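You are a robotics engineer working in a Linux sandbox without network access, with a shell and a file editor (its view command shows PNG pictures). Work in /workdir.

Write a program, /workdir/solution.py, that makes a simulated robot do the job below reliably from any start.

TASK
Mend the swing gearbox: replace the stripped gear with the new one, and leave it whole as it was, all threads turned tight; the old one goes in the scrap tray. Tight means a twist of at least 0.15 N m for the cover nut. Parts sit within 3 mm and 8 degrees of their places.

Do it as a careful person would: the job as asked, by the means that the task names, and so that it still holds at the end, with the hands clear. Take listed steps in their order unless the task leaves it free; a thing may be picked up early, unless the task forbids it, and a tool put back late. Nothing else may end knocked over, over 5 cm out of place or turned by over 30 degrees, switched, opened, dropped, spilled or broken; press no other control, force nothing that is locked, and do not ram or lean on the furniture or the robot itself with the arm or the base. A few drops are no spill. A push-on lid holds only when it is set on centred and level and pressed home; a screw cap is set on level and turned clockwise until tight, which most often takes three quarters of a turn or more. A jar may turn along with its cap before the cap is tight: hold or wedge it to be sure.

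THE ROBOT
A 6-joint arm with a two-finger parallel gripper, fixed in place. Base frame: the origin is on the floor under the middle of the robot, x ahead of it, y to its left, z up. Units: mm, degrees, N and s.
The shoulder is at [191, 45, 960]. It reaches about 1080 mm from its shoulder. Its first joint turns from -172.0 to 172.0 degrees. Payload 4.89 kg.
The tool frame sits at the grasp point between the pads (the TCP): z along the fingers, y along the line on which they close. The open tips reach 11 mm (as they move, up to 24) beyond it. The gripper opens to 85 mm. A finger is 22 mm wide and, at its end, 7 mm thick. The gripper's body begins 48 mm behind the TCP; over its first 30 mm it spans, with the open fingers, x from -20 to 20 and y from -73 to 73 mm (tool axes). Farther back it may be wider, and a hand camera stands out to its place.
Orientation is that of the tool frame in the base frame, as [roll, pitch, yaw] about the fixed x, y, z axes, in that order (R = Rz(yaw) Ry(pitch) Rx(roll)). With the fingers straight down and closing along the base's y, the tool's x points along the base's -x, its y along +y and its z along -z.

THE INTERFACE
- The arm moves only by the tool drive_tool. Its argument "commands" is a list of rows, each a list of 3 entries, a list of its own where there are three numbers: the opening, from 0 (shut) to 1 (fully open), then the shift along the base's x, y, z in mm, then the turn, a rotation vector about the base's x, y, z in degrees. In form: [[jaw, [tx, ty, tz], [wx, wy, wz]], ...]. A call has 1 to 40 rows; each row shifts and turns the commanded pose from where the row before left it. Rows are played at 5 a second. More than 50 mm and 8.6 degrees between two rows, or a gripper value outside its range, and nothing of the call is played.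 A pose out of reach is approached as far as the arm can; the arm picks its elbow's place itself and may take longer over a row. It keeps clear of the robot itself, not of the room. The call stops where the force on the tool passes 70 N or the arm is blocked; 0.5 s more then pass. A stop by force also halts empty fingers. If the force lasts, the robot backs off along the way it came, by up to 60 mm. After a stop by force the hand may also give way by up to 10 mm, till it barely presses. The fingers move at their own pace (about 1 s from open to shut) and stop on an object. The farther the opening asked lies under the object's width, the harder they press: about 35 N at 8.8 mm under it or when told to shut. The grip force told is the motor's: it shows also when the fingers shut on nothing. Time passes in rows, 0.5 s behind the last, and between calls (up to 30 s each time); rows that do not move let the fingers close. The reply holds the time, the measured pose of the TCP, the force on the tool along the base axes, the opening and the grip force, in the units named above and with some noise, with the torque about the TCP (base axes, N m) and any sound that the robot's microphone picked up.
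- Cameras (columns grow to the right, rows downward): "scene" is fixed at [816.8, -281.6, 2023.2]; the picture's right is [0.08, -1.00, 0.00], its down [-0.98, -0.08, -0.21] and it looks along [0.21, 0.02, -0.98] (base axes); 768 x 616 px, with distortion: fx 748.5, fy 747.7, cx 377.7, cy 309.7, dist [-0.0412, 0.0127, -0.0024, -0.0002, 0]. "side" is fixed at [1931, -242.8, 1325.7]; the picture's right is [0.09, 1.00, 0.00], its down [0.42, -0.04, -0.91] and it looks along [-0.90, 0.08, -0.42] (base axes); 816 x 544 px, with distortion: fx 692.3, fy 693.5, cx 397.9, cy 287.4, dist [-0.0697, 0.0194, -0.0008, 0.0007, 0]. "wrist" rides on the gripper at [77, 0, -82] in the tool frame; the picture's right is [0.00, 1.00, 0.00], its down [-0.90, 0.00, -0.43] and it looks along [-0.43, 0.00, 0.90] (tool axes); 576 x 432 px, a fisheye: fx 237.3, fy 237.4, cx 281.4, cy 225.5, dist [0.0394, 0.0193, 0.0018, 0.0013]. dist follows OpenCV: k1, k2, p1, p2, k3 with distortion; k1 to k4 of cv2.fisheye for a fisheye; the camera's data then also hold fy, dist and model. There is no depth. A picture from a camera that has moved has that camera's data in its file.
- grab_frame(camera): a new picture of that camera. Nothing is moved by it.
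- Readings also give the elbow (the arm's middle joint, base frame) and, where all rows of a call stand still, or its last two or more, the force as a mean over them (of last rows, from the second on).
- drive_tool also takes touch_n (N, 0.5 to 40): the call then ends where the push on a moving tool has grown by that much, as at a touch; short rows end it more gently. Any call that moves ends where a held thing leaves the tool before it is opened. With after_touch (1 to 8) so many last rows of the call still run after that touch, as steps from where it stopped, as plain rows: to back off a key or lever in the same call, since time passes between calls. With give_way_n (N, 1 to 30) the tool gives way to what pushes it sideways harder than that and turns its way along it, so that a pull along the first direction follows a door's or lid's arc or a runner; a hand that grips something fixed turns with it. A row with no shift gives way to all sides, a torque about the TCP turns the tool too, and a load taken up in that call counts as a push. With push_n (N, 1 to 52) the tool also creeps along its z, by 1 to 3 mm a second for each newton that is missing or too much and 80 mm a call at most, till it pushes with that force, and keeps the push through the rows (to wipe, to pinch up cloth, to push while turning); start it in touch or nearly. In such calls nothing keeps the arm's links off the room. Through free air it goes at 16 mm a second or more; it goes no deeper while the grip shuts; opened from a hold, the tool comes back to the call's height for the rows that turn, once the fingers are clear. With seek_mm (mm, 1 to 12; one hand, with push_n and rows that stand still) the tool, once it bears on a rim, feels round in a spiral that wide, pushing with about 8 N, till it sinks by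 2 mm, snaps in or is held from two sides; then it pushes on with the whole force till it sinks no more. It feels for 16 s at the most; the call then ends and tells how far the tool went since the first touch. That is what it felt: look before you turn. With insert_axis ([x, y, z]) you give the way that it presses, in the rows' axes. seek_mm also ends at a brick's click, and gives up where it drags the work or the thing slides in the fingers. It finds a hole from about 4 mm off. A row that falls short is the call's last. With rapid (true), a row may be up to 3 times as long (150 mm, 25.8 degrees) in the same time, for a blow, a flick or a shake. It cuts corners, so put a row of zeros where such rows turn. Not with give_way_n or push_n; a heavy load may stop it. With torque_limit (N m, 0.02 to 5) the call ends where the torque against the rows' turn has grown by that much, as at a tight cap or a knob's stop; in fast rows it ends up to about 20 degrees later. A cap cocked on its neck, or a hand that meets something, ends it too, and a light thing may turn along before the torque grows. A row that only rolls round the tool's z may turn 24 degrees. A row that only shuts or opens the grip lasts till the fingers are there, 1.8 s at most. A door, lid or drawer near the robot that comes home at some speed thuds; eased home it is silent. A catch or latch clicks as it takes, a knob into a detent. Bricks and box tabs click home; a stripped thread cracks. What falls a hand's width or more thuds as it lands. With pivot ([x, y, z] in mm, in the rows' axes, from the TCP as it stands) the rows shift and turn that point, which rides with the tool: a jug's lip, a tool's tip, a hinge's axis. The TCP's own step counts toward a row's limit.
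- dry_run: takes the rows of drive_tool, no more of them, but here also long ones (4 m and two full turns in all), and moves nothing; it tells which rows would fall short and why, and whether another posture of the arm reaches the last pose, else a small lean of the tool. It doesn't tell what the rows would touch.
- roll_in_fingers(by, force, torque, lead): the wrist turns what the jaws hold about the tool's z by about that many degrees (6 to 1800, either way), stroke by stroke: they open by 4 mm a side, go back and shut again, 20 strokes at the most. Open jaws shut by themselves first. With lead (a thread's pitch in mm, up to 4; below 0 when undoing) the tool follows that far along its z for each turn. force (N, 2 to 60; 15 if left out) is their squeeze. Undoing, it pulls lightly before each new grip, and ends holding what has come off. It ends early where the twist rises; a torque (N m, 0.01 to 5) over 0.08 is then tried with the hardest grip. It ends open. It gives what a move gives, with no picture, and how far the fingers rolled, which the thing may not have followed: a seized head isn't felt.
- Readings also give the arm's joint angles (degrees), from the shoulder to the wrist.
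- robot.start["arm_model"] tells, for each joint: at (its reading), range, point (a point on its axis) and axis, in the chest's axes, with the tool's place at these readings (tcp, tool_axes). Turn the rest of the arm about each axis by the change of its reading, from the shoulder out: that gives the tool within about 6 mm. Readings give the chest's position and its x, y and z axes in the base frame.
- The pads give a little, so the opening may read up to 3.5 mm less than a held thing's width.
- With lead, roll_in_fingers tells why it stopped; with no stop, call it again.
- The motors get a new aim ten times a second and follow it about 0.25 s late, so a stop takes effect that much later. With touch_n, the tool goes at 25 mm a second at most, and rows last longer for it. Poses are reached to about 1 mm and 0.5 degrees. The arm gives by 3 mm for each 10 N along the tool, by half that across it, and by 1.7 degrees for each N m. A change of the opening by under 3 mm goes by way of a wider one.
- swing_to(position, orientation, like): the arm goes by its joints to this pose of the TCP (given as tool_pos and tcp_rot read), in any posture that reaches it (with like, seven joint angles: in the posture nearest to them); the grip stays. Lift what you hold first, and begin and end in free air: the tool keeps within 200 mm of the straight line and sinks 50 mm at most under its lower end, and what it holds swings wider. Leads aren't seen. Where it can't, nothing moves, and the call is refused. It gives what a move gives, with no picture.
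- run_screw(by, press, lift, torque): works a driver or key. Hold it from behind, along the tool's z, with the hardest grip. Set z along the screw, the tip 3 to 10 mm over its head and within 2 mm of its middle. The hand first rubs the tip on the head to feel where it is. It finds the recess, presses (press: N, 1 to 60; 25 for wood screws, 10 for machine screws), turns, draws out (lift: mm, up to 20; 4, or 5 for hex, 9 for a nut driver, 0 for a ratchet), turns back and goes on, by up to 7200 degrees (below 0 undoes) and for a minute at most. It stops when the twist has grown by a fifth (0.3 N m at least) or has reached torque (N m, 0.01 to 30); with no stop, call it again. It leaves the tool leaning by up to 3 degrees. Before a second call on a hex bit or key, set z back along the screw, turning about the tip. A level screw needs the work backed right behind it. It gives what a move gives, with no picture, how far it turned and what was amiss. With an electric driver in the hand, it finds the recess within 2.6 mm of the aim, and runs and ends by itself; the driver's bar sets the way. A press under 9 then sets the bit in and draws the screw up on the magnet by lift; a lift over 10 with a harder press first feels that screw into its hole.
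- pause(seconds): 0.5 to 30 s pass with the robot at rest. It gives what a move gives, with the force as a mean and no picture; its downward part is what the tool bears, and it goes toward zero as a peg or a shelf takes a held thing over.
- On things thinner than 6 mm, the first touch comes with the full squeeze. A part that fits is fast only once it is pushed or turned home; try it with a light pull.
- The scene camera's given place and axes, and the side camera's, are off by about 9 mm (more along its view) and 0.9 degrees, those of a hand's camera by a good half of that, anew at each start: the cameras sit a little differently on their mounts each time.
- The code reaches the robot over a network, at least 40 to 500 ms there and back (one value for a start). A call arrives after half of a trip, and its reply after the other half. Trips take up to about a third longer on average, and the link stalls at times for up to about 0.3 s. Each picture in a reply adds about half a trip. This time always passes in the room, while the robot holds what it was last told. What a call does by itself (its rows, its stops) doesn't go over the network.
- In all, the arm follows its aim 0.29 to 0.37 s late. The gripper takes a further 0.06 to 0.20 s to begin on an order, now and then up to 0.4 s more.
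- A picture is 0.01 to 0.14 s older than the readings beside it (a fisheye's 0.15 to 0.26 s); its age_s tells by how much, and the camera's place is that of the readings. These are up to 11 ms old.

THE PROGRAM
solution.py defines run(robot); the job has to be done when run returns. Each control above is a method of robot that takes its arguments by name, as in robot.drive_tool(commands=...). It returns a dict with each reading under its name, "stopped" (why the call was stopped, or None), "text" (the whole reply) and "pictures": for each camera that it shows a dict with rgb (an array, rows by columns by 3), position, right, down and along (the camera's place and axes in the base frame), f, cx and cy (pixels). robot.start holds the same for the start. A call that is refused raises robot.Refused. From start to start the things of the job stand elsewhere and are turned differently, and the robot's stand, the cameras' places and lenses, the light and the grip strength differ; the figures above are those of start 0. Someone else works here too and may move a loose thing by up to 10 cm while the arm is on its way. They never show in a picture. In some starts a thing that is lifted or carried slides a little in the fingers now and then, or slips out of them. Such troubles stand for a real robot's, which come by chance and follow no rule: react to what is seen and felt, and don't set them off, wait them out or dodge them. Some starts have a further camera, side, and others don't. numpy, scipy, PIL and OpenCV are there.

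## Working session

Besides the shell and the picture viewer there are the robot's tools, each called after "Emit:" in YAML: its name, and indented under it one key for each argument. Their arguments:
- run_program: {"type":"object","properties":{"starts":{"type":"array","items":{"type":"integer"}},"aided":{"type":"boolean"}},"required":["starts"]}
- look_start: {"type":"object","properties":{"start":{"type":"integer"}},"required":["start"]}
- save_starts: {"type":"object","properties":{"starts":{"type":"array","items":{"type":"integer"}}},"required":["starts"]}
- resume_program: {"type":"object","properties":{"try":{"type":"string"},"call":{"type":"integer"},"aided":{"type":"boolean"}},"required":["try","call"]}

Start 0 reads:
time: 0.0
tool_pos: [338.8, -399.9, 1099.5]
tcp_rot: [180.0, 0.0, -180.0]
force: [0.5, 0.2, 0.1]
wrist_torque: [0.07, -0.01, 0.01]
opening: 85.2
grasp_force: 0.0
joint angles: [-71.1, -2.8, 0.0, 99.1, 96.3, 90.0, -71.1]
elbow: [62.2, 25.1, 1386.5]
chest position: [-0.1, 0.2, 959.9]
chest axes: [[1.0, 0.0002, 0.0], [-0.0002, 1.0, 0.0], [0.0, 0.0, 1.0]]
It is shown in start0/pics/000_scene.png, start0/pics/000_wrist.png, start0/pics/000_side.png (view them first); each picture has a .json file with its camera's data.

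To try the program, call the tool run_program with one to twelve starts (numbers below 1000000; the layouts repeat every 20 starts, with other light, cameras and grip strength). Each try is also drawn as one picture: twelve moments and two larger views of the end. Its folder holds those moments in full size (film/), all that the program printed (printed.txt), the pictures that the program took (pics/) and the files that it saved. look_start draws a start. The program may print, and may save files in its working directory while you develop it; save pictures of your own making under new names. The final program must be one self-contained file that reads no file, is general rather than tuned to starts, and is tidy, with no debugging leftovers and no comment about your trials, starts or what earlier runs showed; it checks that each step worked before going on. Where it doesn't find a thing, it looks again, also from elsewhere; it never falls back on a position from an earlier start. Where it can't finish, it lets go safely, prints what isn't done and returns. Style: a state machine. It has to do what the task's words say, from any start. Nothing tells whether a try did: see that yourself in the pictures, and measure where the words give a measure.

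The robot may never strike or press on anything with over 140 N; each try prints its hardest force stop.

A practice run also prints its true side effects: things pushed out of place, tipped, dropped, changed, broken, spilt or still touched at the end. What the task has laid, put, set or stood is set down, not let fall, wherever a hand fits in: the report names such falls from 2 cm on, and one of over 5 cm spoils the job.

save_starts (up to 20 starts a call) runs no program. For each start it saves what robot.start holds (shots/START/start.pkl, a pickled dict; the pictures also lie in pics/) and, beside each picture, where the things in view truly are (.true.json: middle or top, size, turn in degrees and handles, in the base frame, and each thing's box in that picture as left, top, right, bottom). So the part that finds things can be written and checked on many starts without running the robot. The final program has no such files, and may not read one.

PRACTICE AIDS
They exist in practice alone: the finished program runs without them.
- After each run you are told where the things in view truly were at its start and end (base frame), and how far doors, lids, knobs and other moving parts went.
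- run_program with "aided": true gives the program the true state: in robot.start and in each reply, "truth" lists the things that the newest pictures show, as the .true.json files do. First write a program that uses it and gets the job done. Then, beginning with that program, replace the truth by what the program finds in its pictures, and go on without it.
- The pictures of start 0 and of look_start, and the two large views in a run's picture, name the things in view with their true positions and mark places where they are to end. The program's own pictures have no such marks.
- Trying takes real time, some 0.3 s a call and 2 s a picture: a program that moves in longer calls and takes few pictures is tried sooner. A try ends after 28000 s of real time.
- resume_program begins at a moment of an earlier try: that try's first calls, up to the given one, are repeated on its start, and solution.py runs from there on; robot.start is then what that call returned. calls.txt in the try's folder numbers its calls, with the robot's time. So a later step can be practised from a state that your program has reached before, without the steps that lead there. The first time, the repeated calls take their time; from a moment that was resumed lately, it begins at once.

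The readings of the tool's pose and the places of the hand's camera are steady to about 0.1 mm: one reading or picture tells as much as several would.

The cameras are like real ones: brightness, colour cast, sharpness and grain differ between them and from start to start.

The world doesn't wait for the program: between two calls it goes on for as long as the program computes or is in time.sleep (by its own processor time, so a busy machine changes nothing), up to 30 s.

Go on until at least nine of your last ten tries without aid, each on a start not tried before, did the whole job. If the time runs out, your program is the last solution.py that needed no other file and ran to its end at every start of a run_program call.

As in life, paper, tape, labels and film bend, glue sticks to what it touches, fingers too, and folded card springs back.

```bash
cd /workdir; ls -laR . | head -50; cat start0/pics/*.json; nproc; free -g; python3 -V
```

```text
.:
total 16
drwxr-xr-x  4 agent agent 4096 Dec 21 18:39 .
drwxr-xr-x 22 root  root  4096 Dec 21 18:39 ..
drwxr-xr-x  2 agent agent 4096 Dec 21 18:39 pics
drwxr-xr-x  3 agent agent 4096 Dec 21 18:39 start0

./pics:
total 8
drwxr-xr-x 2 agent agent 4096 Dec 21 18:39 .
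drwxr-xr-x 4 agent agent 4096 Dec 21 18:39 ..

./start0:
total 12
drwxr-xr-x 3 agent agent 4096 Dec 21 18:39 .
drwxr-xr-x 4 agent agent 4096 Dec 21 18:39 ..
drwxr-xr-x 2 agent agent 4096 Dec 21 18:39 pics

./start0/pics:
total 1540
drwxr-xr-x 2 agent agent   4096 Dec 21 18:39 .
drwxr-xr-x 3 agent agent   4096 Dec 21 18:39 ..
-rw-r--r-- 1 agent agent    275 Jan  1  1970 000_scene.json
-rw-r--r-- 1 agent agent 641619 Jan  1  1970 000_scene.png
-rw-r--r-- 1 agent agent    276 Jan  1  1970 000_side.json
-rw-r--r-- 1 agent agent 561410 Jan  1  1970 000_side.png
-rw-r--r-- 1 agent agent    270 Jan  1  1970 000_wrist.json
-rw-r--r-- 1 agent agent 346243 Jan  1  1970 000_wrist.png
{"position": [816.8, -281.6, 2023.2], "right": [0.08, -0.9968, 0.0], "down": [-0.9752, -0.0783, -0.2071], "along": [0.2064, 0.0166, -0.9783], "f": 748.5, "cx": 377.7, "cy": 309.7, "fy": 747.7, "dist": [-0.0412, 0.0127, -0.0024, -0.0002, 0], "model": "radial", "age_s": 0.057}{"position": [1931.0, -242.8, 1325.7], "right": [0.0881, 0.9961, 0.0], "down": [0.4198, -0.0371, -0.9068], "along": [-0.9033, 0.0799, -0.4215], "f": 692.3, "cx": 397.9, "cy": 287.4, "fy": 693.5, "dist": [-0.0697, 0.0194, -0.0008, 0.0007, 0], "model": "radial", "age_s": 0.054}{"position": [261.2, -399.6, 1180.3], "right": [0.001, 1.0, -0.0008], "down": [0.9023, -0.0006, 0.4311], "along": [0.4311, -0.0011, -0.9023], "f": 237.3, "cx": 281.4, "cy": 225.5, "fy": 237.4, "dist": [0.0394, 0.0193, 0.0018, 0.0013], "model": "fisheye", "age_s": 0.189}2
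               total        used        free      shared  buff/cache   available
Mem:               3           0           3           0           0           3
Swap:              0           0           0
Python 3.13.15
```

View /workdir/start0/pics/000_scene.png

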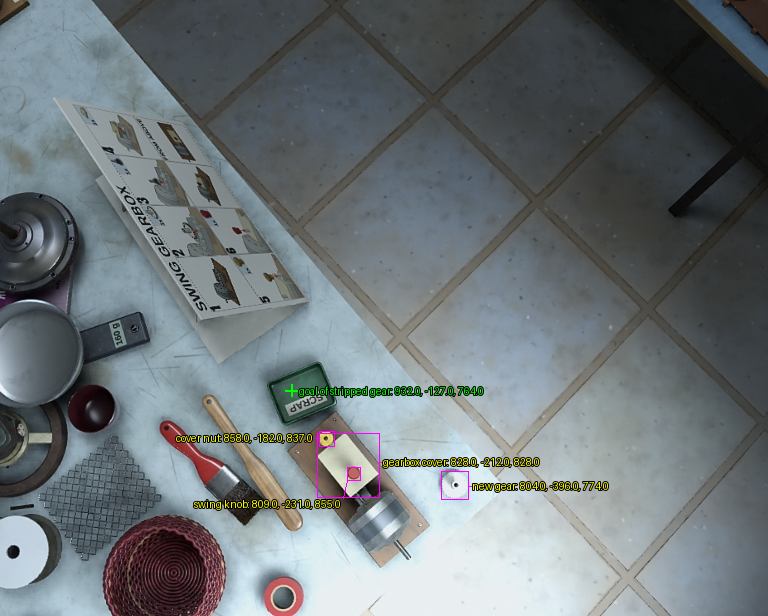

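View /workdir/start0/pics/000_wrist.png

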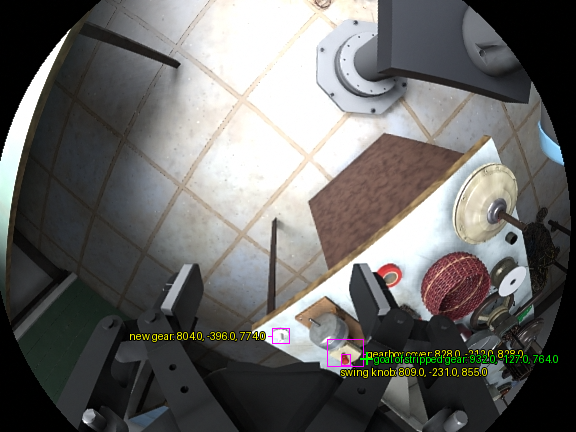

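View /workdir/start0/pics/000_side.png

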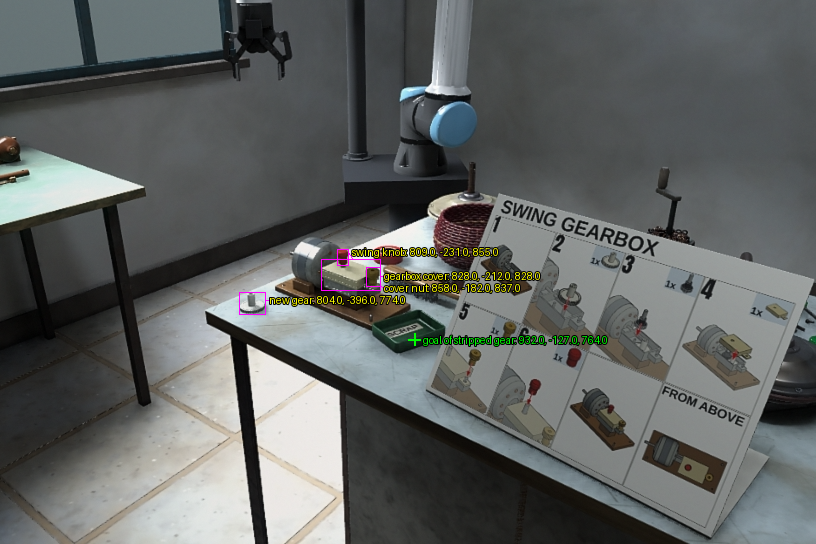

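```bash
cd /workdir; mkdir -p w; python3 -c "
from PIL import Image
im=Image.open('start0/pics/000_side.png').crop((420,185,816,544)).resize((1584,1436),Image.LANCZOS); im.save('w/card.png')
"
```

```text
(no output)
```

View /workdir/w/card.png

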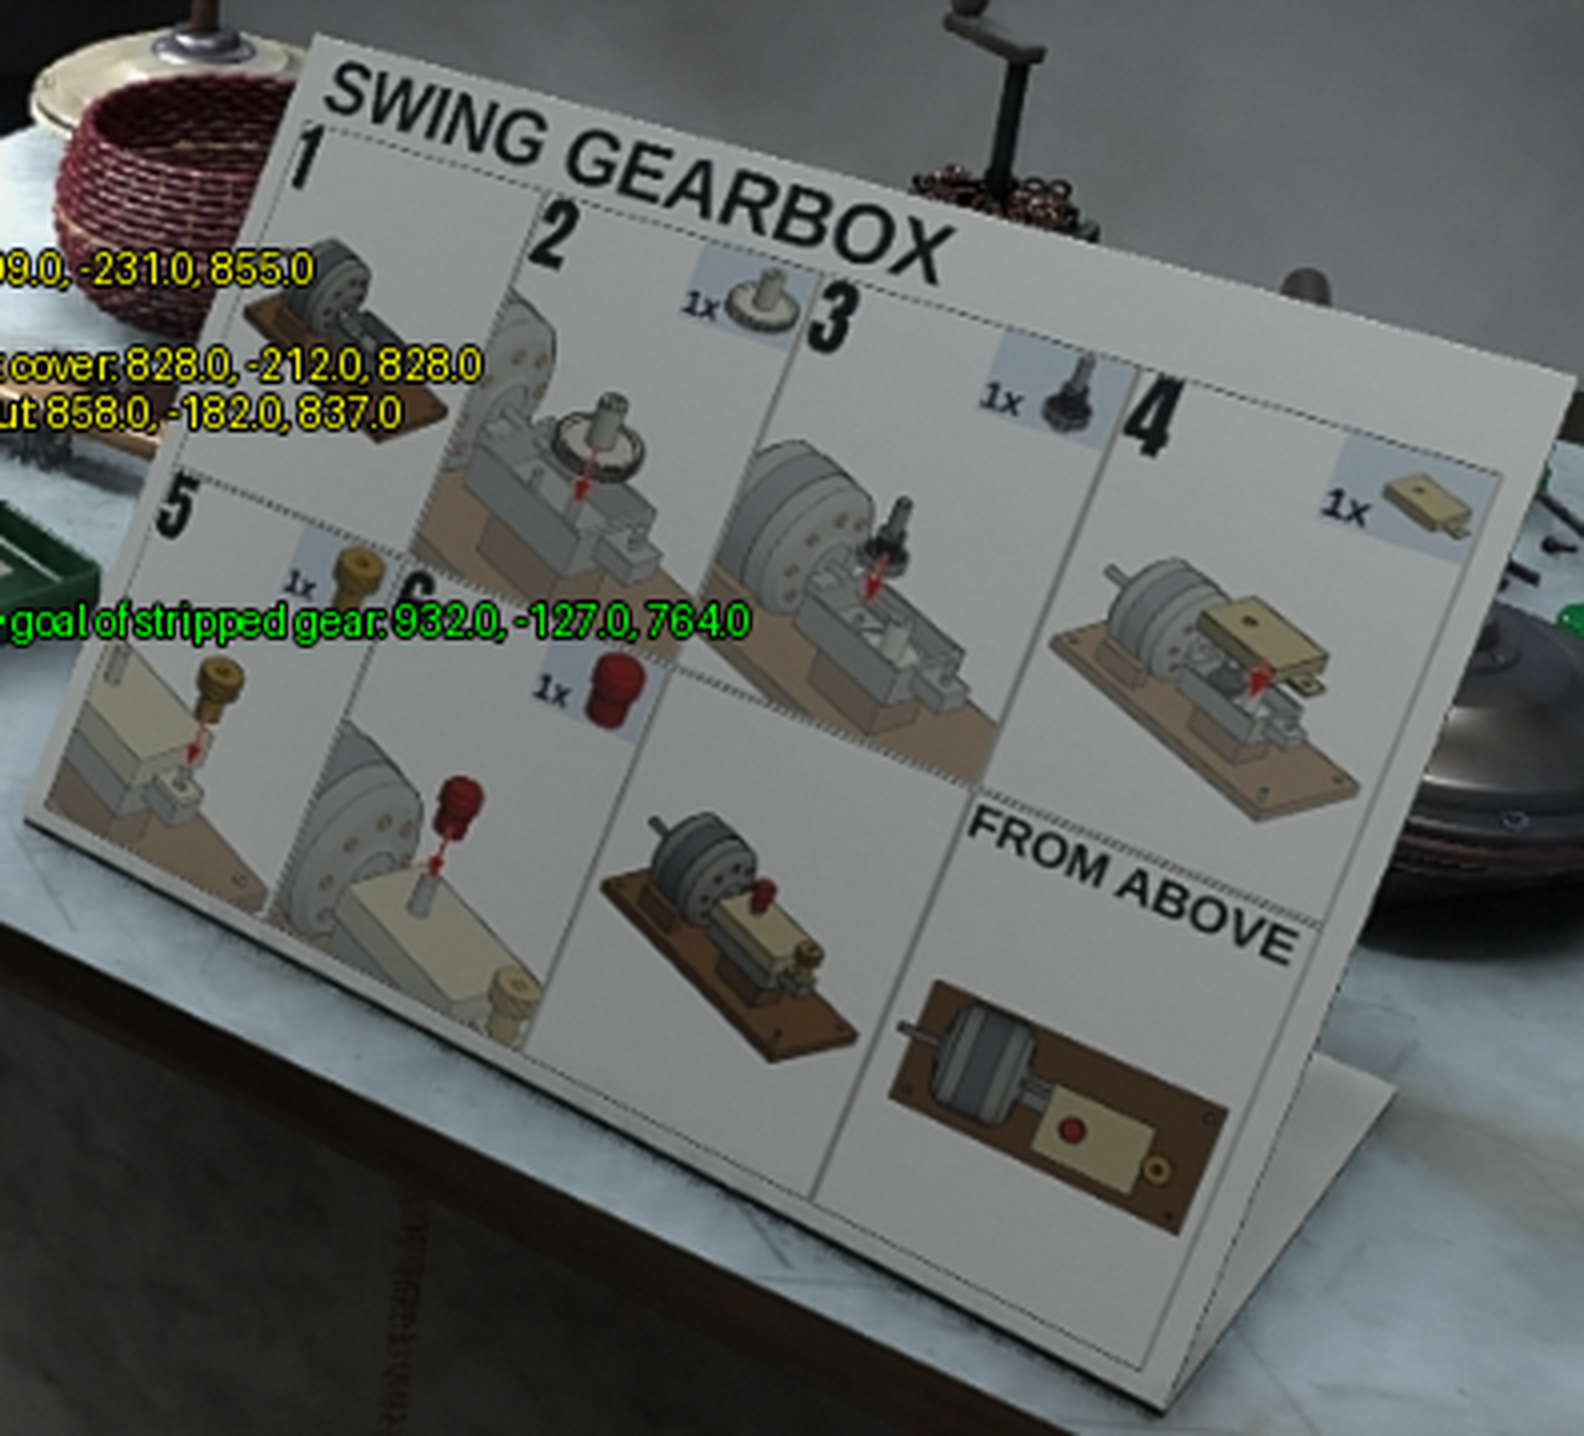

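Emit:
save_starts:
  starts: [0,1,2,3,4,5,6,7,8,9,10,11,12,13,14,15,16,17,18,19]

```text
shots/0: start.pkl, pics/000_scene.true.json, pics/000_wrist.true.json, pics/000_side.true.json
shots/1: start.pkl, pics/000_scene.true.json, pics/000_wrist.true.json, pics/000_side.true.json
shots/2: start.pkl, pics/000_scene.true.json, pics/000_wrist.true.json, pics/000_side.true.json
shots/3: start.pkl, pics/000_scene.true.json, pics/000_wrist.true.json, pics/000_side.true.json
shots/4: start.pkl, pics/000_scene.true.json, pics/000_wrist.true.json, pics/000_side.true.json
shots/5: start.pkl, pics/000_scene.true.json, pics/000_wrist.true.json, pics/000_side.true.json
shots/6: start.pkl, pics/000_scene.true.json, pics/000_wrist.true.json, pics/000_side.true.json
shots/7: start.pkl, pics/000_scene.true.json, pics/000_wrist.true.json, pics/000_side.true.json
shots/8: start.pkl, pics/000_scene.true.json, pics/000_wrist.true.json, pics/000_side.true.json
shots/9: start.pkl, pics/000_scene.true.json, pics/000_wrist.true.json, pics/000_side.true.json
shots/10: start.pkl, pics/000_scene.true.json, pics/000_wrist.true.json, pics/000_side.true.json
shots/11: start.pkl, pics/000_scene.true.json, pics/000_wrist.true.json, pics/000_side.true.json
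shots/12: start.pkl, pics/000_scene.true.json, pics/000_wrist.true.json, pics/000_side.true.json
shots/13: start.pkl, pics/000_scene.true.json, pics/000_wrist.true.json, pics/000_side.true.json
shots/14: start.pkl, pics/000_scene.true.json, pics/000_wrist.true.json, pics/000_side.true.json
shots/15: start.pkl, pics/000_scene.true.json, pics/000_wrist.true.json, pics/000_side.true.json
shots/16: start.pkl, pics/000_scene.true.json, pics/000_wrist.true.json, pics/000_side.true.json
shots/17: start.pkl, pics/000_scene.true.json, pics/000_wrist.true.json, pics/000_side.true.json
shots/18: start.pkl, pics/000_scene.true.json, pics/000_wrist.true.json, pics/000_side.true.json
shots/19: start.pkl, pics/000_scene.true.json, pics/000_wrist.true.json, pics/000_side.true.json
```

```bash
cd /workdir; cat shots/0/pics/000_scene.true.json; echo; python3 -c "
import pickle
s=pickle.load(open('shots/0/start.pkl','rb'))
for k,v in s.items():
    if k!='pictures': print(k,':',v)
for k,v in s['pictures'].items(): print(k,{a:b for a,b in v.items() if a!='rgb'})
"
python3 -c "
import json,pickle
for i in range(20):
    s=pickle.load(open(f'shots/{i}/start.pkl','rb'))
    print(i,s['tool_pos'],s['tcp_rot'],s['chest position'] if 'chest position' in s else '',list(s['pictures']), s['pictures']['scene']['position'],s['pictures']['scene']['rgb'].shape,s['pictures']['wrist']['rgb'].shape,s['pictures']['wrist']['f'])
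"
```

```text
{"time_s": 0.0, "things": [{"name": "new gear", "centre": [804.0, -396.0, 774.0], "size": [43.0, 43.0, 29.0], "yaw": -167.0, "tilt": 0, "foot_top_z": [760.0, 789.0], "box": [441, 471, 468, 499]}, {"name": "gearbox cover", "centre": [828.0, -212.0, 828.0], "size": [105.0, 58.0, 17.0], "yaw": 45.0, "tilt": 0, "foot_top_z": [820.0, 837.0], "box": [317, 433, 379, 497]}, {"name": "cover nut", "centre": [858.0, -182.0, 837.0], "size": [24.0, 24.0, 26.0], "yaw": 45.0, "tilt": 0, "foot_top_z": [824.0, 850.0], "box": [319, 431, 334, 446]}, {"name": "swing knob", "centre": [809.0, -231.0, 855.0], "size": [20.0, 20.0, 23.0], "yaw": 45.0, "tilt": 0, "foot_top_z": [844.0, 867.0], "box": [347, 467, 360, 480]}, {"name": "scrap", "top": [932.0, -127.0, 764.0], "size": [94.0, 74.0], "yaw": 118.0}]}
stopped : None
text : time: 0.0
tool_pos: [338.8, -399.9, 1099.5]
tcp_rot: [180.0, 0.0, -180.0]
force: [0.5, 0.2, 0.1]
wrist_torque: [0.07, -0.01, 0.01]
opening: 85.2
grasp_force: 0.0
joint angles: [-71.1, -2.8, 0.0, 99.1, 96.3, 90.0, -71.1]
elbow: [62.2, 25.1, 1386.5]
chest position: [-0.1, 0.2, 959.9]
chest axes: [[1.0, 0.0002, 0.0], [-0.0002, 1.0, 0.0], [0.0, 0.0, 1.0]]
time : 0.0
tool_pos : [338.8, -399.9, 1099.5]
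tcp_rot : [180.0, 0.0, -180.0]
force : [0.5, 0.2, 0.1]
wrist_torque : [0.07, -0.01, 0.01]
opening : 85.2
grasp_force : 0.0
joint angles : [-71.1, -2.8, 0.0, 99.1, 96.3, 90.0, -71.1]
elbow : [62.2, 25.1, 1386.5]
chest position : [-0.1, 0.2, 959.9]
chest axes : [[1.0, 0.0002, 0.0], [-0.0002, 1.0, 0.0], [0.0, 0.0, 1.0]]
arm_model : {'at': [-71.09, -2.85, 0.0, 99.14, 96.3, 90.01, -71.1], 'range': [[-170.0, 170.0], [-95.0, 112.0], [0.0, 0.0], [2.0, 164.0], [-66.0, 273.0], [-170.0, 170.0], [-175.0, 175.0]], 'point': [[60.0, 0.0, 0.0], [190.6, 44.7, 0.0], [190.6, 44.7, 0.0], [59.8, 22.3, 424.5], [186.1, -346.4, 381.5], [306.2, -305.2, 381.5], [338.6, -399.8, 281.5]], 'axis': [[0.0, 0.0, 1.0], [0.946, 0.3241, 0.0], [0.0, 0.0, 0.0], [0.946, 0.3241, 0.0], [-0.946, -0.3241, 0.0], [-0.3241, 0.946, -0.0001], [-0.0001, -0.0002, -1.0]], 'slides': [False, False, False, False, False, False, False], 'tcp': [338.6, -399.8, 139.5], 'tool_axes': [[-1.0, -0.0002, 0.0001], [-0.0002, 1.0, -0.0002], [-0.0001, -0.0002, -1.0]]}
scene {'position': array([ 816.8, -281.6, 2023.2]), 'right': array([ 0.08  , -0.9968,  0.    ]), 'down': array([-0.9752, -0.0783, -0.2071]), 'along': array([ 0.2064,  0.0166, -0.9783]), 'f': 748.5, 'cx': 377.7, 'cy': 309.7, 'fy': 747.7, 'dist': array([-0.0412,  0.0127, -0.0024, -0.0002,  0.    ]), 'model': 'radial', 'age_s': 0.057}
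wrist {'position': array([ 261.2, -399.6, 1180.3]), 'right': array([ 1.e-03,  1.e+00, -8.e-04]), 'down': array([ 9.023e-01, -6.000e-04,  4.311e-01]), 'along': array([ 0.4311, -0.0011, -0.9023]), 'f': 237.3, 'cx': 281.4, 'cy': 225.5, 'fy': 237.4, 'dist': array([0.0394, 0.0193, 0.0018, 0.0013]), 'model': 'fisheye', 'age_s': 0.189}
side {'position': array([1931. , -242.8, 1325.7]), 'right': array([0.0881, 0.9961, 0.    ]), 'down': array([ 0.4198, -0.0371, -0.9068]), 'along': array([-0.9033,  0.0799, -0.4215]), 'f': 692.3, 'cx': 397.9, 'cy': 287.4, 'fy': 693.5, 'dist': array([-0.0697,  0.0194, -0.0008,  0.0007,  0.    ]), 'model': 'radial', 'age_s': 0.054}
0 [338.8, -399.9, 1099.5] [180.0, 0.0, -180.0] [-0.1, 0.2, 959.9] ['scene', 'wrist', 'side'] [ 816.8 -281.6 2023.2] (616, 768, 3) (432, 576, 3) 237.3
1 [576.9, -215.7, 1124.1] [180.0, 0.0, -180.0] [0.0, 0.1, 960.0] ['scene', 'wrist', 'side'] [1343.1 -198.  1802.7] (616, 768, 3) (432, 576, 3) 237.3
2 [209.1, 417.3, 1087.0] [-180.0, 0.0, 180.0] [-0.2, 0.0, 960.0] ['scene', 'wrist', 'side'] [ 213.7  589.9 1806.1] (616, 768, 3) (432, 576, 3) 237.3
3 [128.1, -492.8, 1060.3] [-180.0, 0.0, -180.0] [-0.0, -0.1, 960.0] ['scene', 'wrist', 'side'] [ 199.3 -313.3 2153.2] (616, 768, 3) (432, 576, 3) 237.3
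4 [550.9, 107.1, 1076.6] [180.0, 0.0, 180.0] [-0.0, 0.0, 960.0] ['scene', 'wrist', 'side'] [ 993.2  -43.9 1856.8] (616, 768, 3) (432, 576, 3) 237.3
5 [546.6, 65.4, 1089.1] [180.0, 0.0, 180.0] [-0.0, -0.0, 960.0] ['scene', 'wrist', 'side'] [ 957.6  -88.6 1821.3] (616, 768, 3) (432, 576, 3) 237.3
6 [538.5, -155.6, 1116.8] [-180.0, 0.1, 180.0] [0.0, -0.2, 960.3] ['scene', 'wrist', 'side'] [ 697.3  -16.4 1816.8] (616, 768, 3) (432, 576, 3) 237.3
7 [346.9, -260.0, 1110.6] [-180.0, 0.0, 180.0] [0.0, 0.1, 960.1] ['scene', 'wrist', 'side'] [ 751.5  -96.3 1963.9] (616, 768, 3) (432, 576, 3) 237.3
8 [150.3, 540.2, 1086.9] [180.0, 0.0, 180.0] [0.2, 0.1, 959.9] ['scene', 'wrist', 'side'] [ 775.3  589.4 1857.6] (616, 768, 3) (432, 576, 3) 237.3
9 [560.2, 18.8, 1090.8] [-180.0, 0.0, -180.0] [-0.1, -0.1, 959.8] ['scene', 'wrist', 'side'] [ 595.3  222.1 1740.8] (616, 768, 3) (432, 576, 3) 237.3
10 [560.0, -24.0, 1065.9] [180.0, 0.0, 180.0] [0.1, 0.0, 960.0] ['scene', 'wrist', 'side'] [ 643.    97.1 1826.8] (616, 768, 3) (432, 576, 3) 237.3
11 [497.1, -109.0, 1077.9] [-180.0, 0.0, -180.0] [0.1, 0.1, 960.1] ['scene', 'wrist', 'side'] [ 433.8  565.6 1967.9] (616, 768, 3) (432, 576, 3) 237.3
12 [202.5, 539.6, 1062.2] [180.0, 0.0, 180.0] [0.1, -0.1, 960.0] ['scene', 'wrist', 'side'] [ 401.1  568.2 1839.6] (616, 768, 3) (432, 576, 3) 237.3
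13 [447.9, -429.8, 1112.5] [180.0, 0.0, -180.0] [-0.1, -0.2, 960.0] ['scene', 'wrist', 'side'] [1035.5  741.1 1564.3] (616, 768, 3) (432, 576, 3) 237.3
14 [382.8, 286.9, 1050.9] [180.0, -0.1, -180.0] [0.0, -0.2, 960.0] ['scene', 'wrist', 'side'] [ 997.    53.2 1790.2] (616, 768, 3) (432, 576, 3) 237.3
15 [557.8, 192.7, 1131.5] [-180.0, 0.0, 180.0] [0.2, -0.2, 960.0] ['scene', 'wrist', 'side'] [ 663.8  375.6 1794.7] (616, 768, 3) (432, 576, 3) 237.3
16 [323.5, -392.0, 1147.4] [180.0, 0.0, -180.0] [0.2, 0.1, 960.0] ['scene', 'wrist', 'side'] [ 533.6 -100.6 1943.9] (616, 768, 3) (432, 576, 3) 237.3
17 [529.9, -340.5, 1093.8] [180.0, 0.0, -180.0] [0.1, -0.2, 960.0] ['scene', 'wrist', 'side'] [ 709.3  230.2 1819.5] (616, 768, 3) (432, 576, 3) 237.3
18 [426.6, -436.8, 1065.8] [180.0, 0.0, -179.9] [-0.1, 0.1, 960.0] ['scene', 'wrist', 'side'] [ 593.9  139.2 1941.9] (616, 768, 3) (432, 576, 3) 237.3
19 [626.6, 109.1, 1109.4] [-180.0, 0.1, 180.0] [-0.1, 0.0, 960.1] ['scene', 'wrist', 'side'] [1001.3  207.3 1797.3] (616, 768, 3) (432, 576, 3) 237.3
```

```bash
cd /workdir; python3 -c "
from PIL import Image, ImageDraw
for k in range(2):
    W=Image.new('RGB',(4*480,3*385))
    for j in range(10):
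        i=k*10+j
        im=Image.open(f'shots/{i}/pics/000_scene.png').convert('RGB').resize((480,385),Image.LANCZOS)
        ImageDraw.Draw(im).text((5,5),str(i),fill=(255,255,0))
        W.paste(im,((j%4)*480,(j//4)*385))
    W.save(f'w/scenes{k}.png')
"
```

```text
(no output)
```

View /workdir/w/scenes0.png

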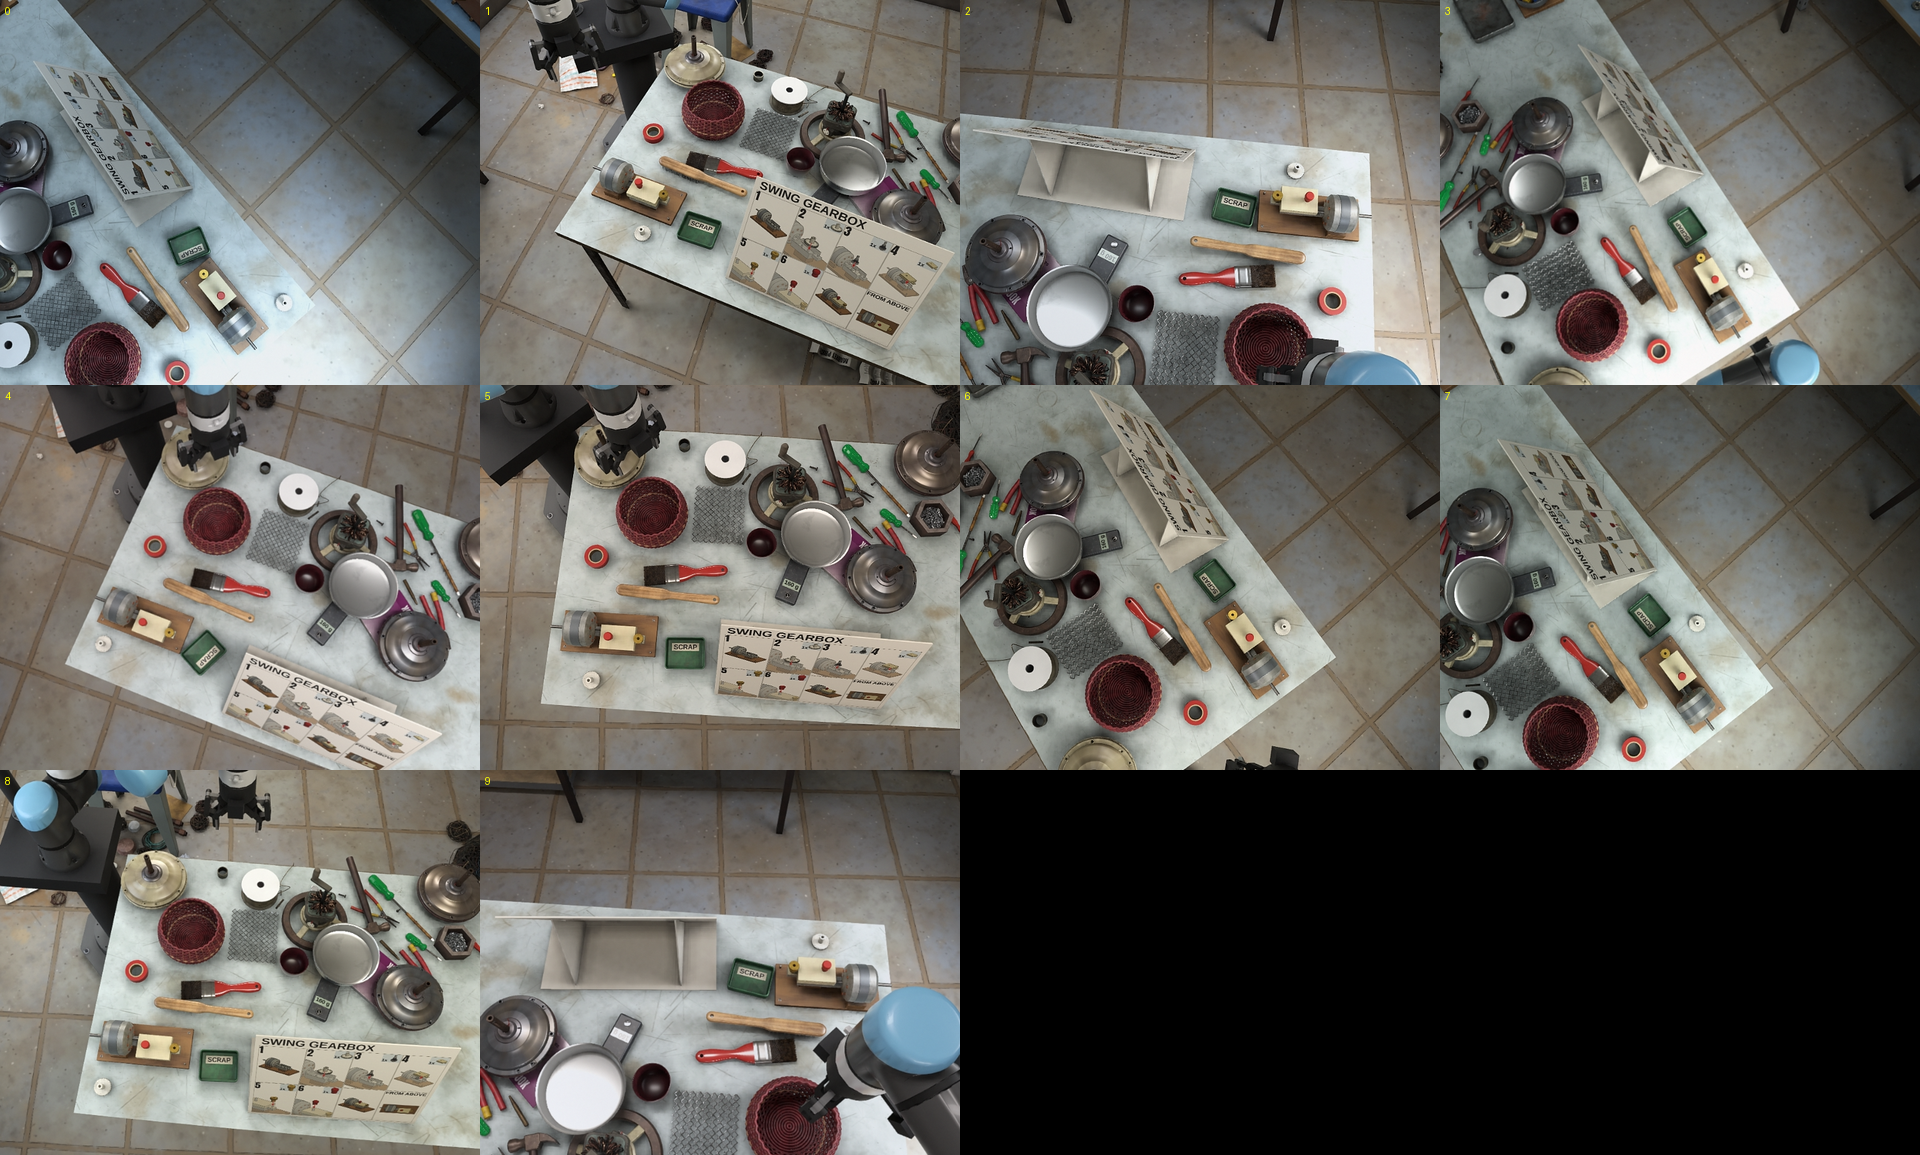

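View /workdir/w/scenes1.png

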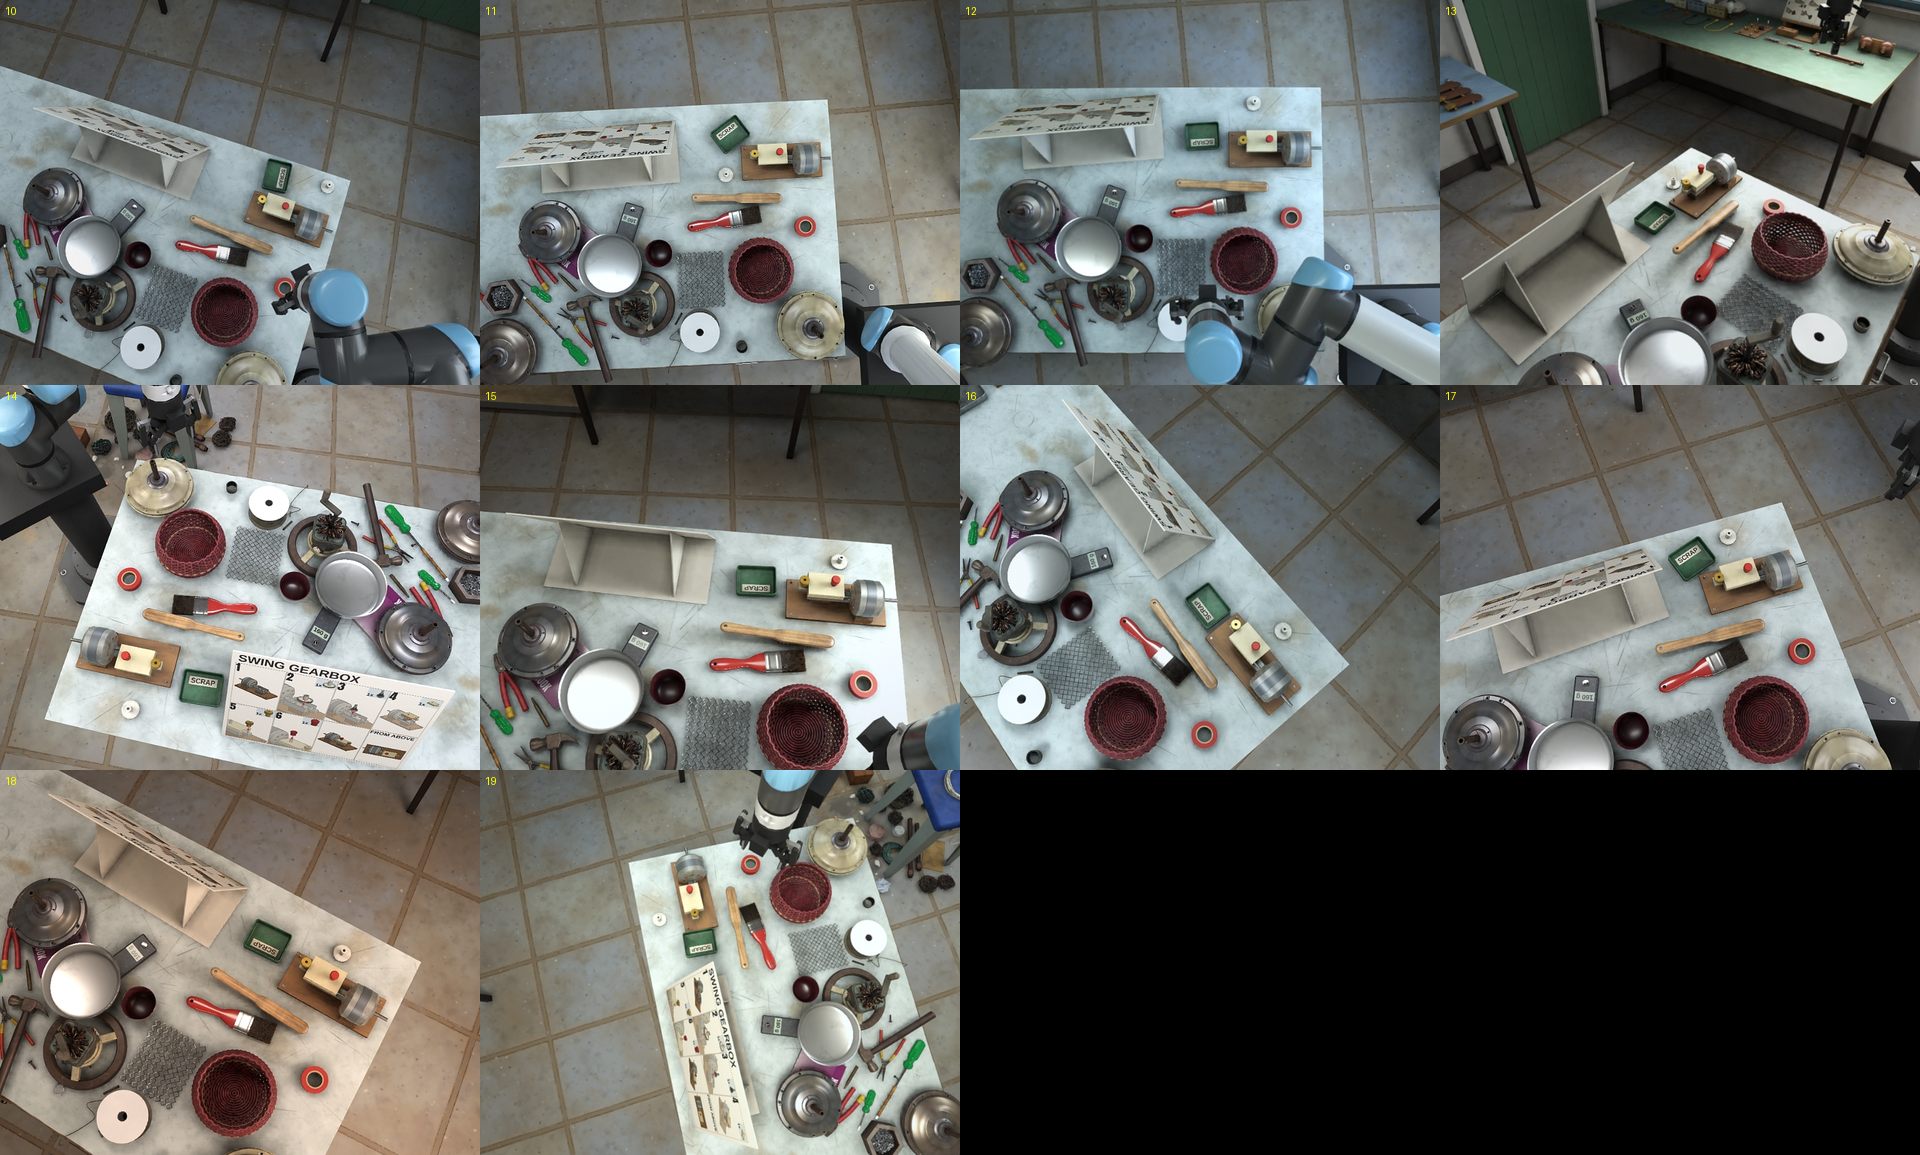

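```bash
cd /workdir; cat > w/tab.py <<'E'
import json,pickle,numpy as np
for i in range(20):
    T={}
    for c in ['scene','side','wrist']:
        for t in json.load(open(f'shots/{i}/pics/000_{c}.true.json'))['things']: T.setdefault(t['name'],t)
    c=T['gearbox cover']; a=np.radians(c['yaw']); R=np.array([[np.cos(a),np.sin(a)],[-np.sin(a),np.cos(a)]])
    o=np.array(T['swing knob']['centre'][:2])
    rel=lambda p:np.round(R@(np.array(p[:2])-o)).tolist()
    print(i,'knob',T['swing knob']['centre'],'r',round(np.hypot(*(o-[60,0]))),'yaw',c['yaw'],'nut',rel(T['cover nut']['centre']),T['cover nut']['yaw'],'gear',rel(T['new gear']['centre']),T['new gear']['foot_top_z'],T['new gear']['size'],'scrap',rel(T['scrap']['top']),T['scrap']['yaw']-c['yaw'],T['scrap']['size'],'base',rel([60,0]), [k for k in T if k not in('gearbox cover','swing knob','cover nut','new gear','scrap')])
E
python3 w/tab.py
```

```text
0 knob [809.0, -231.0, 855.0] r 784 yaw 45.0 nut [69.0, 0.0] 45.0 gear [-120.0, -113.0] [760.0, 789.0] [43.0, 43.0, 29.0] scrap [161.0, -13.0] 73.0 [94.0, 74.0] base [-366.0, 693.0] []
1 knob [738.0, -160.0, 855.0] r 697 yaw 45.0 nut [69.0, 0.0] 45.0 gear [42.0, -89.0] [760.0, 789.0] [43.0, 43.0, 29.0] scrap [179.0, -25.0] 3.0 [94.0, 74.0] base [-366.0, 593.0] ['insulating tape', 'wire brush']
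2 knob [585.0, 358.0, 855.0] r 635 yaw 90.0 nut [70.0, 0.0] 90.0 gear [14.0, -103.0] [760.0, 789.0] [43.0, 43.0, 29.0] scrap [161.0, 15.0] -189.0 [94.0, 74.0] base [-358.0, 525.0] ['woven basket', 'cream fan top cover', 'cream fan stator', 'cream fan bottom cover', 'steel mesh', 'steel bush', 'winding wire spool', 'insulating tape', 'paint brush', 'wire brush', 'bunch of burnt copper wire']
3 knob [359.0, -535.0, 855.0] r 613 yaw 0.0 nut [69.0, 0.0] 0.0 gear [-13.0, -103.0] [760.0, 789.0] [43.0, 43.0, 29.0] scrap [178.0, -25.0] 3.0 [94.0, 74.0] base [-299.0, 535.0] ['insulating tape', 'wire brush']
4 knob [773.0, -195.0, 855.0] r 739 yaw 45.0 nut [69.0, 0.0] 45.0 gear [-102.0, -89.0] [760.0, 789.0] [43.0, 43.0, 29.0] scrap [162.0, -13.0] -116.0 [94.0, 74.0] base [-366.0, 642.0] ['clutch spindle', 'woven basket', 'cream fan top cover', 'cream fan stator', 'cream fan bottom cover', 'steel mesh', 'steel bush', 'insulating tape', 'winding wire spool', 'paint brush', 'wire brush']
5 knob [738.0, -231.0, 855.0] r 716 yaw 45.0 nut [69.0, 0.0] 45.0 gear [-55.0, -107.0] [760.0, 789.0] [43.0, 43.0, 29.0] scrap [179.0, -25.0] 3.0 [94.0, 74.0] base [-316.0, 643.0] ['clutch spindle', 'woven basket', 'cream fan top cover', 'cream fan stator', 'steel mesh', 'paint brush', 'cream fan bottom cover', 'insulating tape', 'wire brush', 'winding wire spool', 'steel bush']
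6 knob [773.0, -125.0, 855.0] r 724 yaw 45.0 nut [69.0, 0.0] 45.0 gear [-31.0, -103.0] [760.0, 789.0] [43.0, 43.0, 29.0] scrap [179.0, -25.0] 3.0 [94.0, 74.0] base [-416.0, 593.0] ['insulating tape', 'wire brush', 'woven basket']
7 knob [703.0, -125.0, 855.0] r 655 yaw 45.0 nut [69.0, 0.0] 45.0 gear [83.0, -115.0] [760.0, 789.0] [43.0, 43.0, 29.0] scrap [178.0, -24.0] 3.0 [94.0, 74.0] base [-366.0, 543.0] ['insulating tape']
8 knob [635.0, 358.0, 855.0] r 677 yaw 90.0 nut [70.0, 0.0] 90.0 gear [-115.0, -105.0] [760.0, 789.0] [43.0, 43.0, 29.0] scrap [179.0, -25.0] 3.0 [94.0, 74.0] base [-358.0, 575.0] ['bunch of burnt copper wire', 'winding wire spool', 'winder crank', 'steel bush', 'woven basket', 'steel pin', 'steel wedge strip']
9 knob [738.0, -231.0, 855.0] r 716 yaw 45.0 nut [69.0, 0.0] 45.0 gear [-11.0, -111.0] [760.0, 789.0] [43.0, 43.0, 29.0] scrap [161.0, 4.0] -191.0 [94.0, 74.0] base [-316.0, 643.0] ['clutch spindle', 'woven basket', 'insulating tape', 'wire brush', 'paint brush', 'cream fan top cover', 'cream fan stator', 'steel mesh', 'cream fan bottom cover', 'winding wire spool', 'steel bush']
10 knob [773.0, -125.0, 855.0] r 724 yaw 45.0 nut [69.0, 0.0] 45.0 gear [-113.0, -129.0] [760.0, 789.0] [43.0, 43.0, 29.0] scrap [50.0, -107.0] 95.0 [94.0, 74.0] base [-416.0, 593.0] ['insulating tape', 'woven basket', 'wire brush', 'cream fan top cover', 'paint brush', 'cream fan stator', 'cream fan bottom cover']
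11 knob [635.0, 358.0, 855.0] r 677 yaw 90.0 nut [70.0, 0.0] 90.0 gear [152.0, 46.0] [760.0, 789.0] [43.0, 43.0, 29.0] scrap [132.0, -76.0] -146.0 [94.0, 74.0] base [-358.0, 575.0] []
12 knob [585.0, 358.0, 855.0] r 635 yaw 90.0 nut [70.0, 0.0] 90.0 gear [26.0, -125.0] [760.0, 789.0] [43.0, 43.0, 29.0] scrap [179.0, -25.0] 3.0 [94.0, 74.0] base [-358.0, 525.0] ['clutch spindle', 'bunch of burnt copper wire', 'woven basket', 'winding wire spool', 'steel mesh', 'winder crank', 'turn counter', 'steel wedge strip']
13 knob [879.0, -160.0, 855.0] r 834 yaw 45.0 nut [69.0, 0.0] 45.0 gear [25.0, -86.0] [760.0, 789.0] [43.0, 43.0, 29.0] scrap [179.0, -25.0] 3.0 [94.0, 74.0] base [-466.0, 692.0] []
14 knob [703.0, -54.0, 855.0] r 645 yaw 45.0 nut [69.0, 0.0] 45.0 gear [21.0, -110.0] [760.0, 789.0] [43.0, 43.0, 29.0] scrap [178.0, -24.0] 3.0 [94.0, 74.0] base [-416.0, 493.0] ['cream fan top cover', 'cream fan stator', 'cream fan bottom cover', 'woven basket', 'steel bush', 'winding wire spool', 'steel mesh', 'insulating tape', 'steel pin', 'steel wedge strip']
15 knob [844.0, -125.0, 855.0] r 794 yaw 45.0 nut [69.0, 0.0] 45.0 gear [-35.0, -105.0] [760.0, 789.0] [43.0, 43.0, 29.0] scrap [179.0, -25.0] 3.0 [94.0, 74.0] base [-466.0, 643.0] ['cream fan top cover', 'woven basket', 'cream fan stator', 'cream fan bottom cover', 'steel bush', 'winding wire spool', 'insulating tape', 'steel mesh']
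16 knob [738.0, -231.0, 855.0] r 716 yaw 45.0 nut [69.0, 0.0] 45.0 gear [-9.0, -100.0] [760.0, 789.0] [43.0, 43.0, 29.0] scrap [161.0, 8.0] -2.0 [94.0, 74.0] base [-316.0, 643.0] []
17 knob [703.0, -125.0, 855.0] r 655 yaw 45.0 nut [69.0, 0.0] 45.0 gear [-5.0, -120.0] [760.0, 789.0] [43.0, 43.0, 29.0] scrap [104.0, -86.0] -161.0 [94.0, 74.0] base [-366.0, 543.0] []
18 knob [809.0, -160.0, 855.0] r 766 yaw 45.0 nut [69.0, 0.0] 45.0 gear [4.0, -93.0] [760.0, 789.0] [43.0, 43.0, 29.0] scrap [178.0, -24.0] 3.0 [94.0, 74.0] base [-416.0, 643.0] []
19 knob [703.0, -54.0, 855.0] r 645 yaw 45.0 nut [69.0, 0.0] 45.0 gear [38.0, -112.0] [760.0, 789.0] [43.0, 43.0, 29.0] scrap [143.0, -3.0] -93.0 [94.0, 74.0] base [-416.0, 493.0] ['wire brush', 'woven basket', 'paint brush', 'insulating tape', 'scrap tray', 'steel mesh']
```

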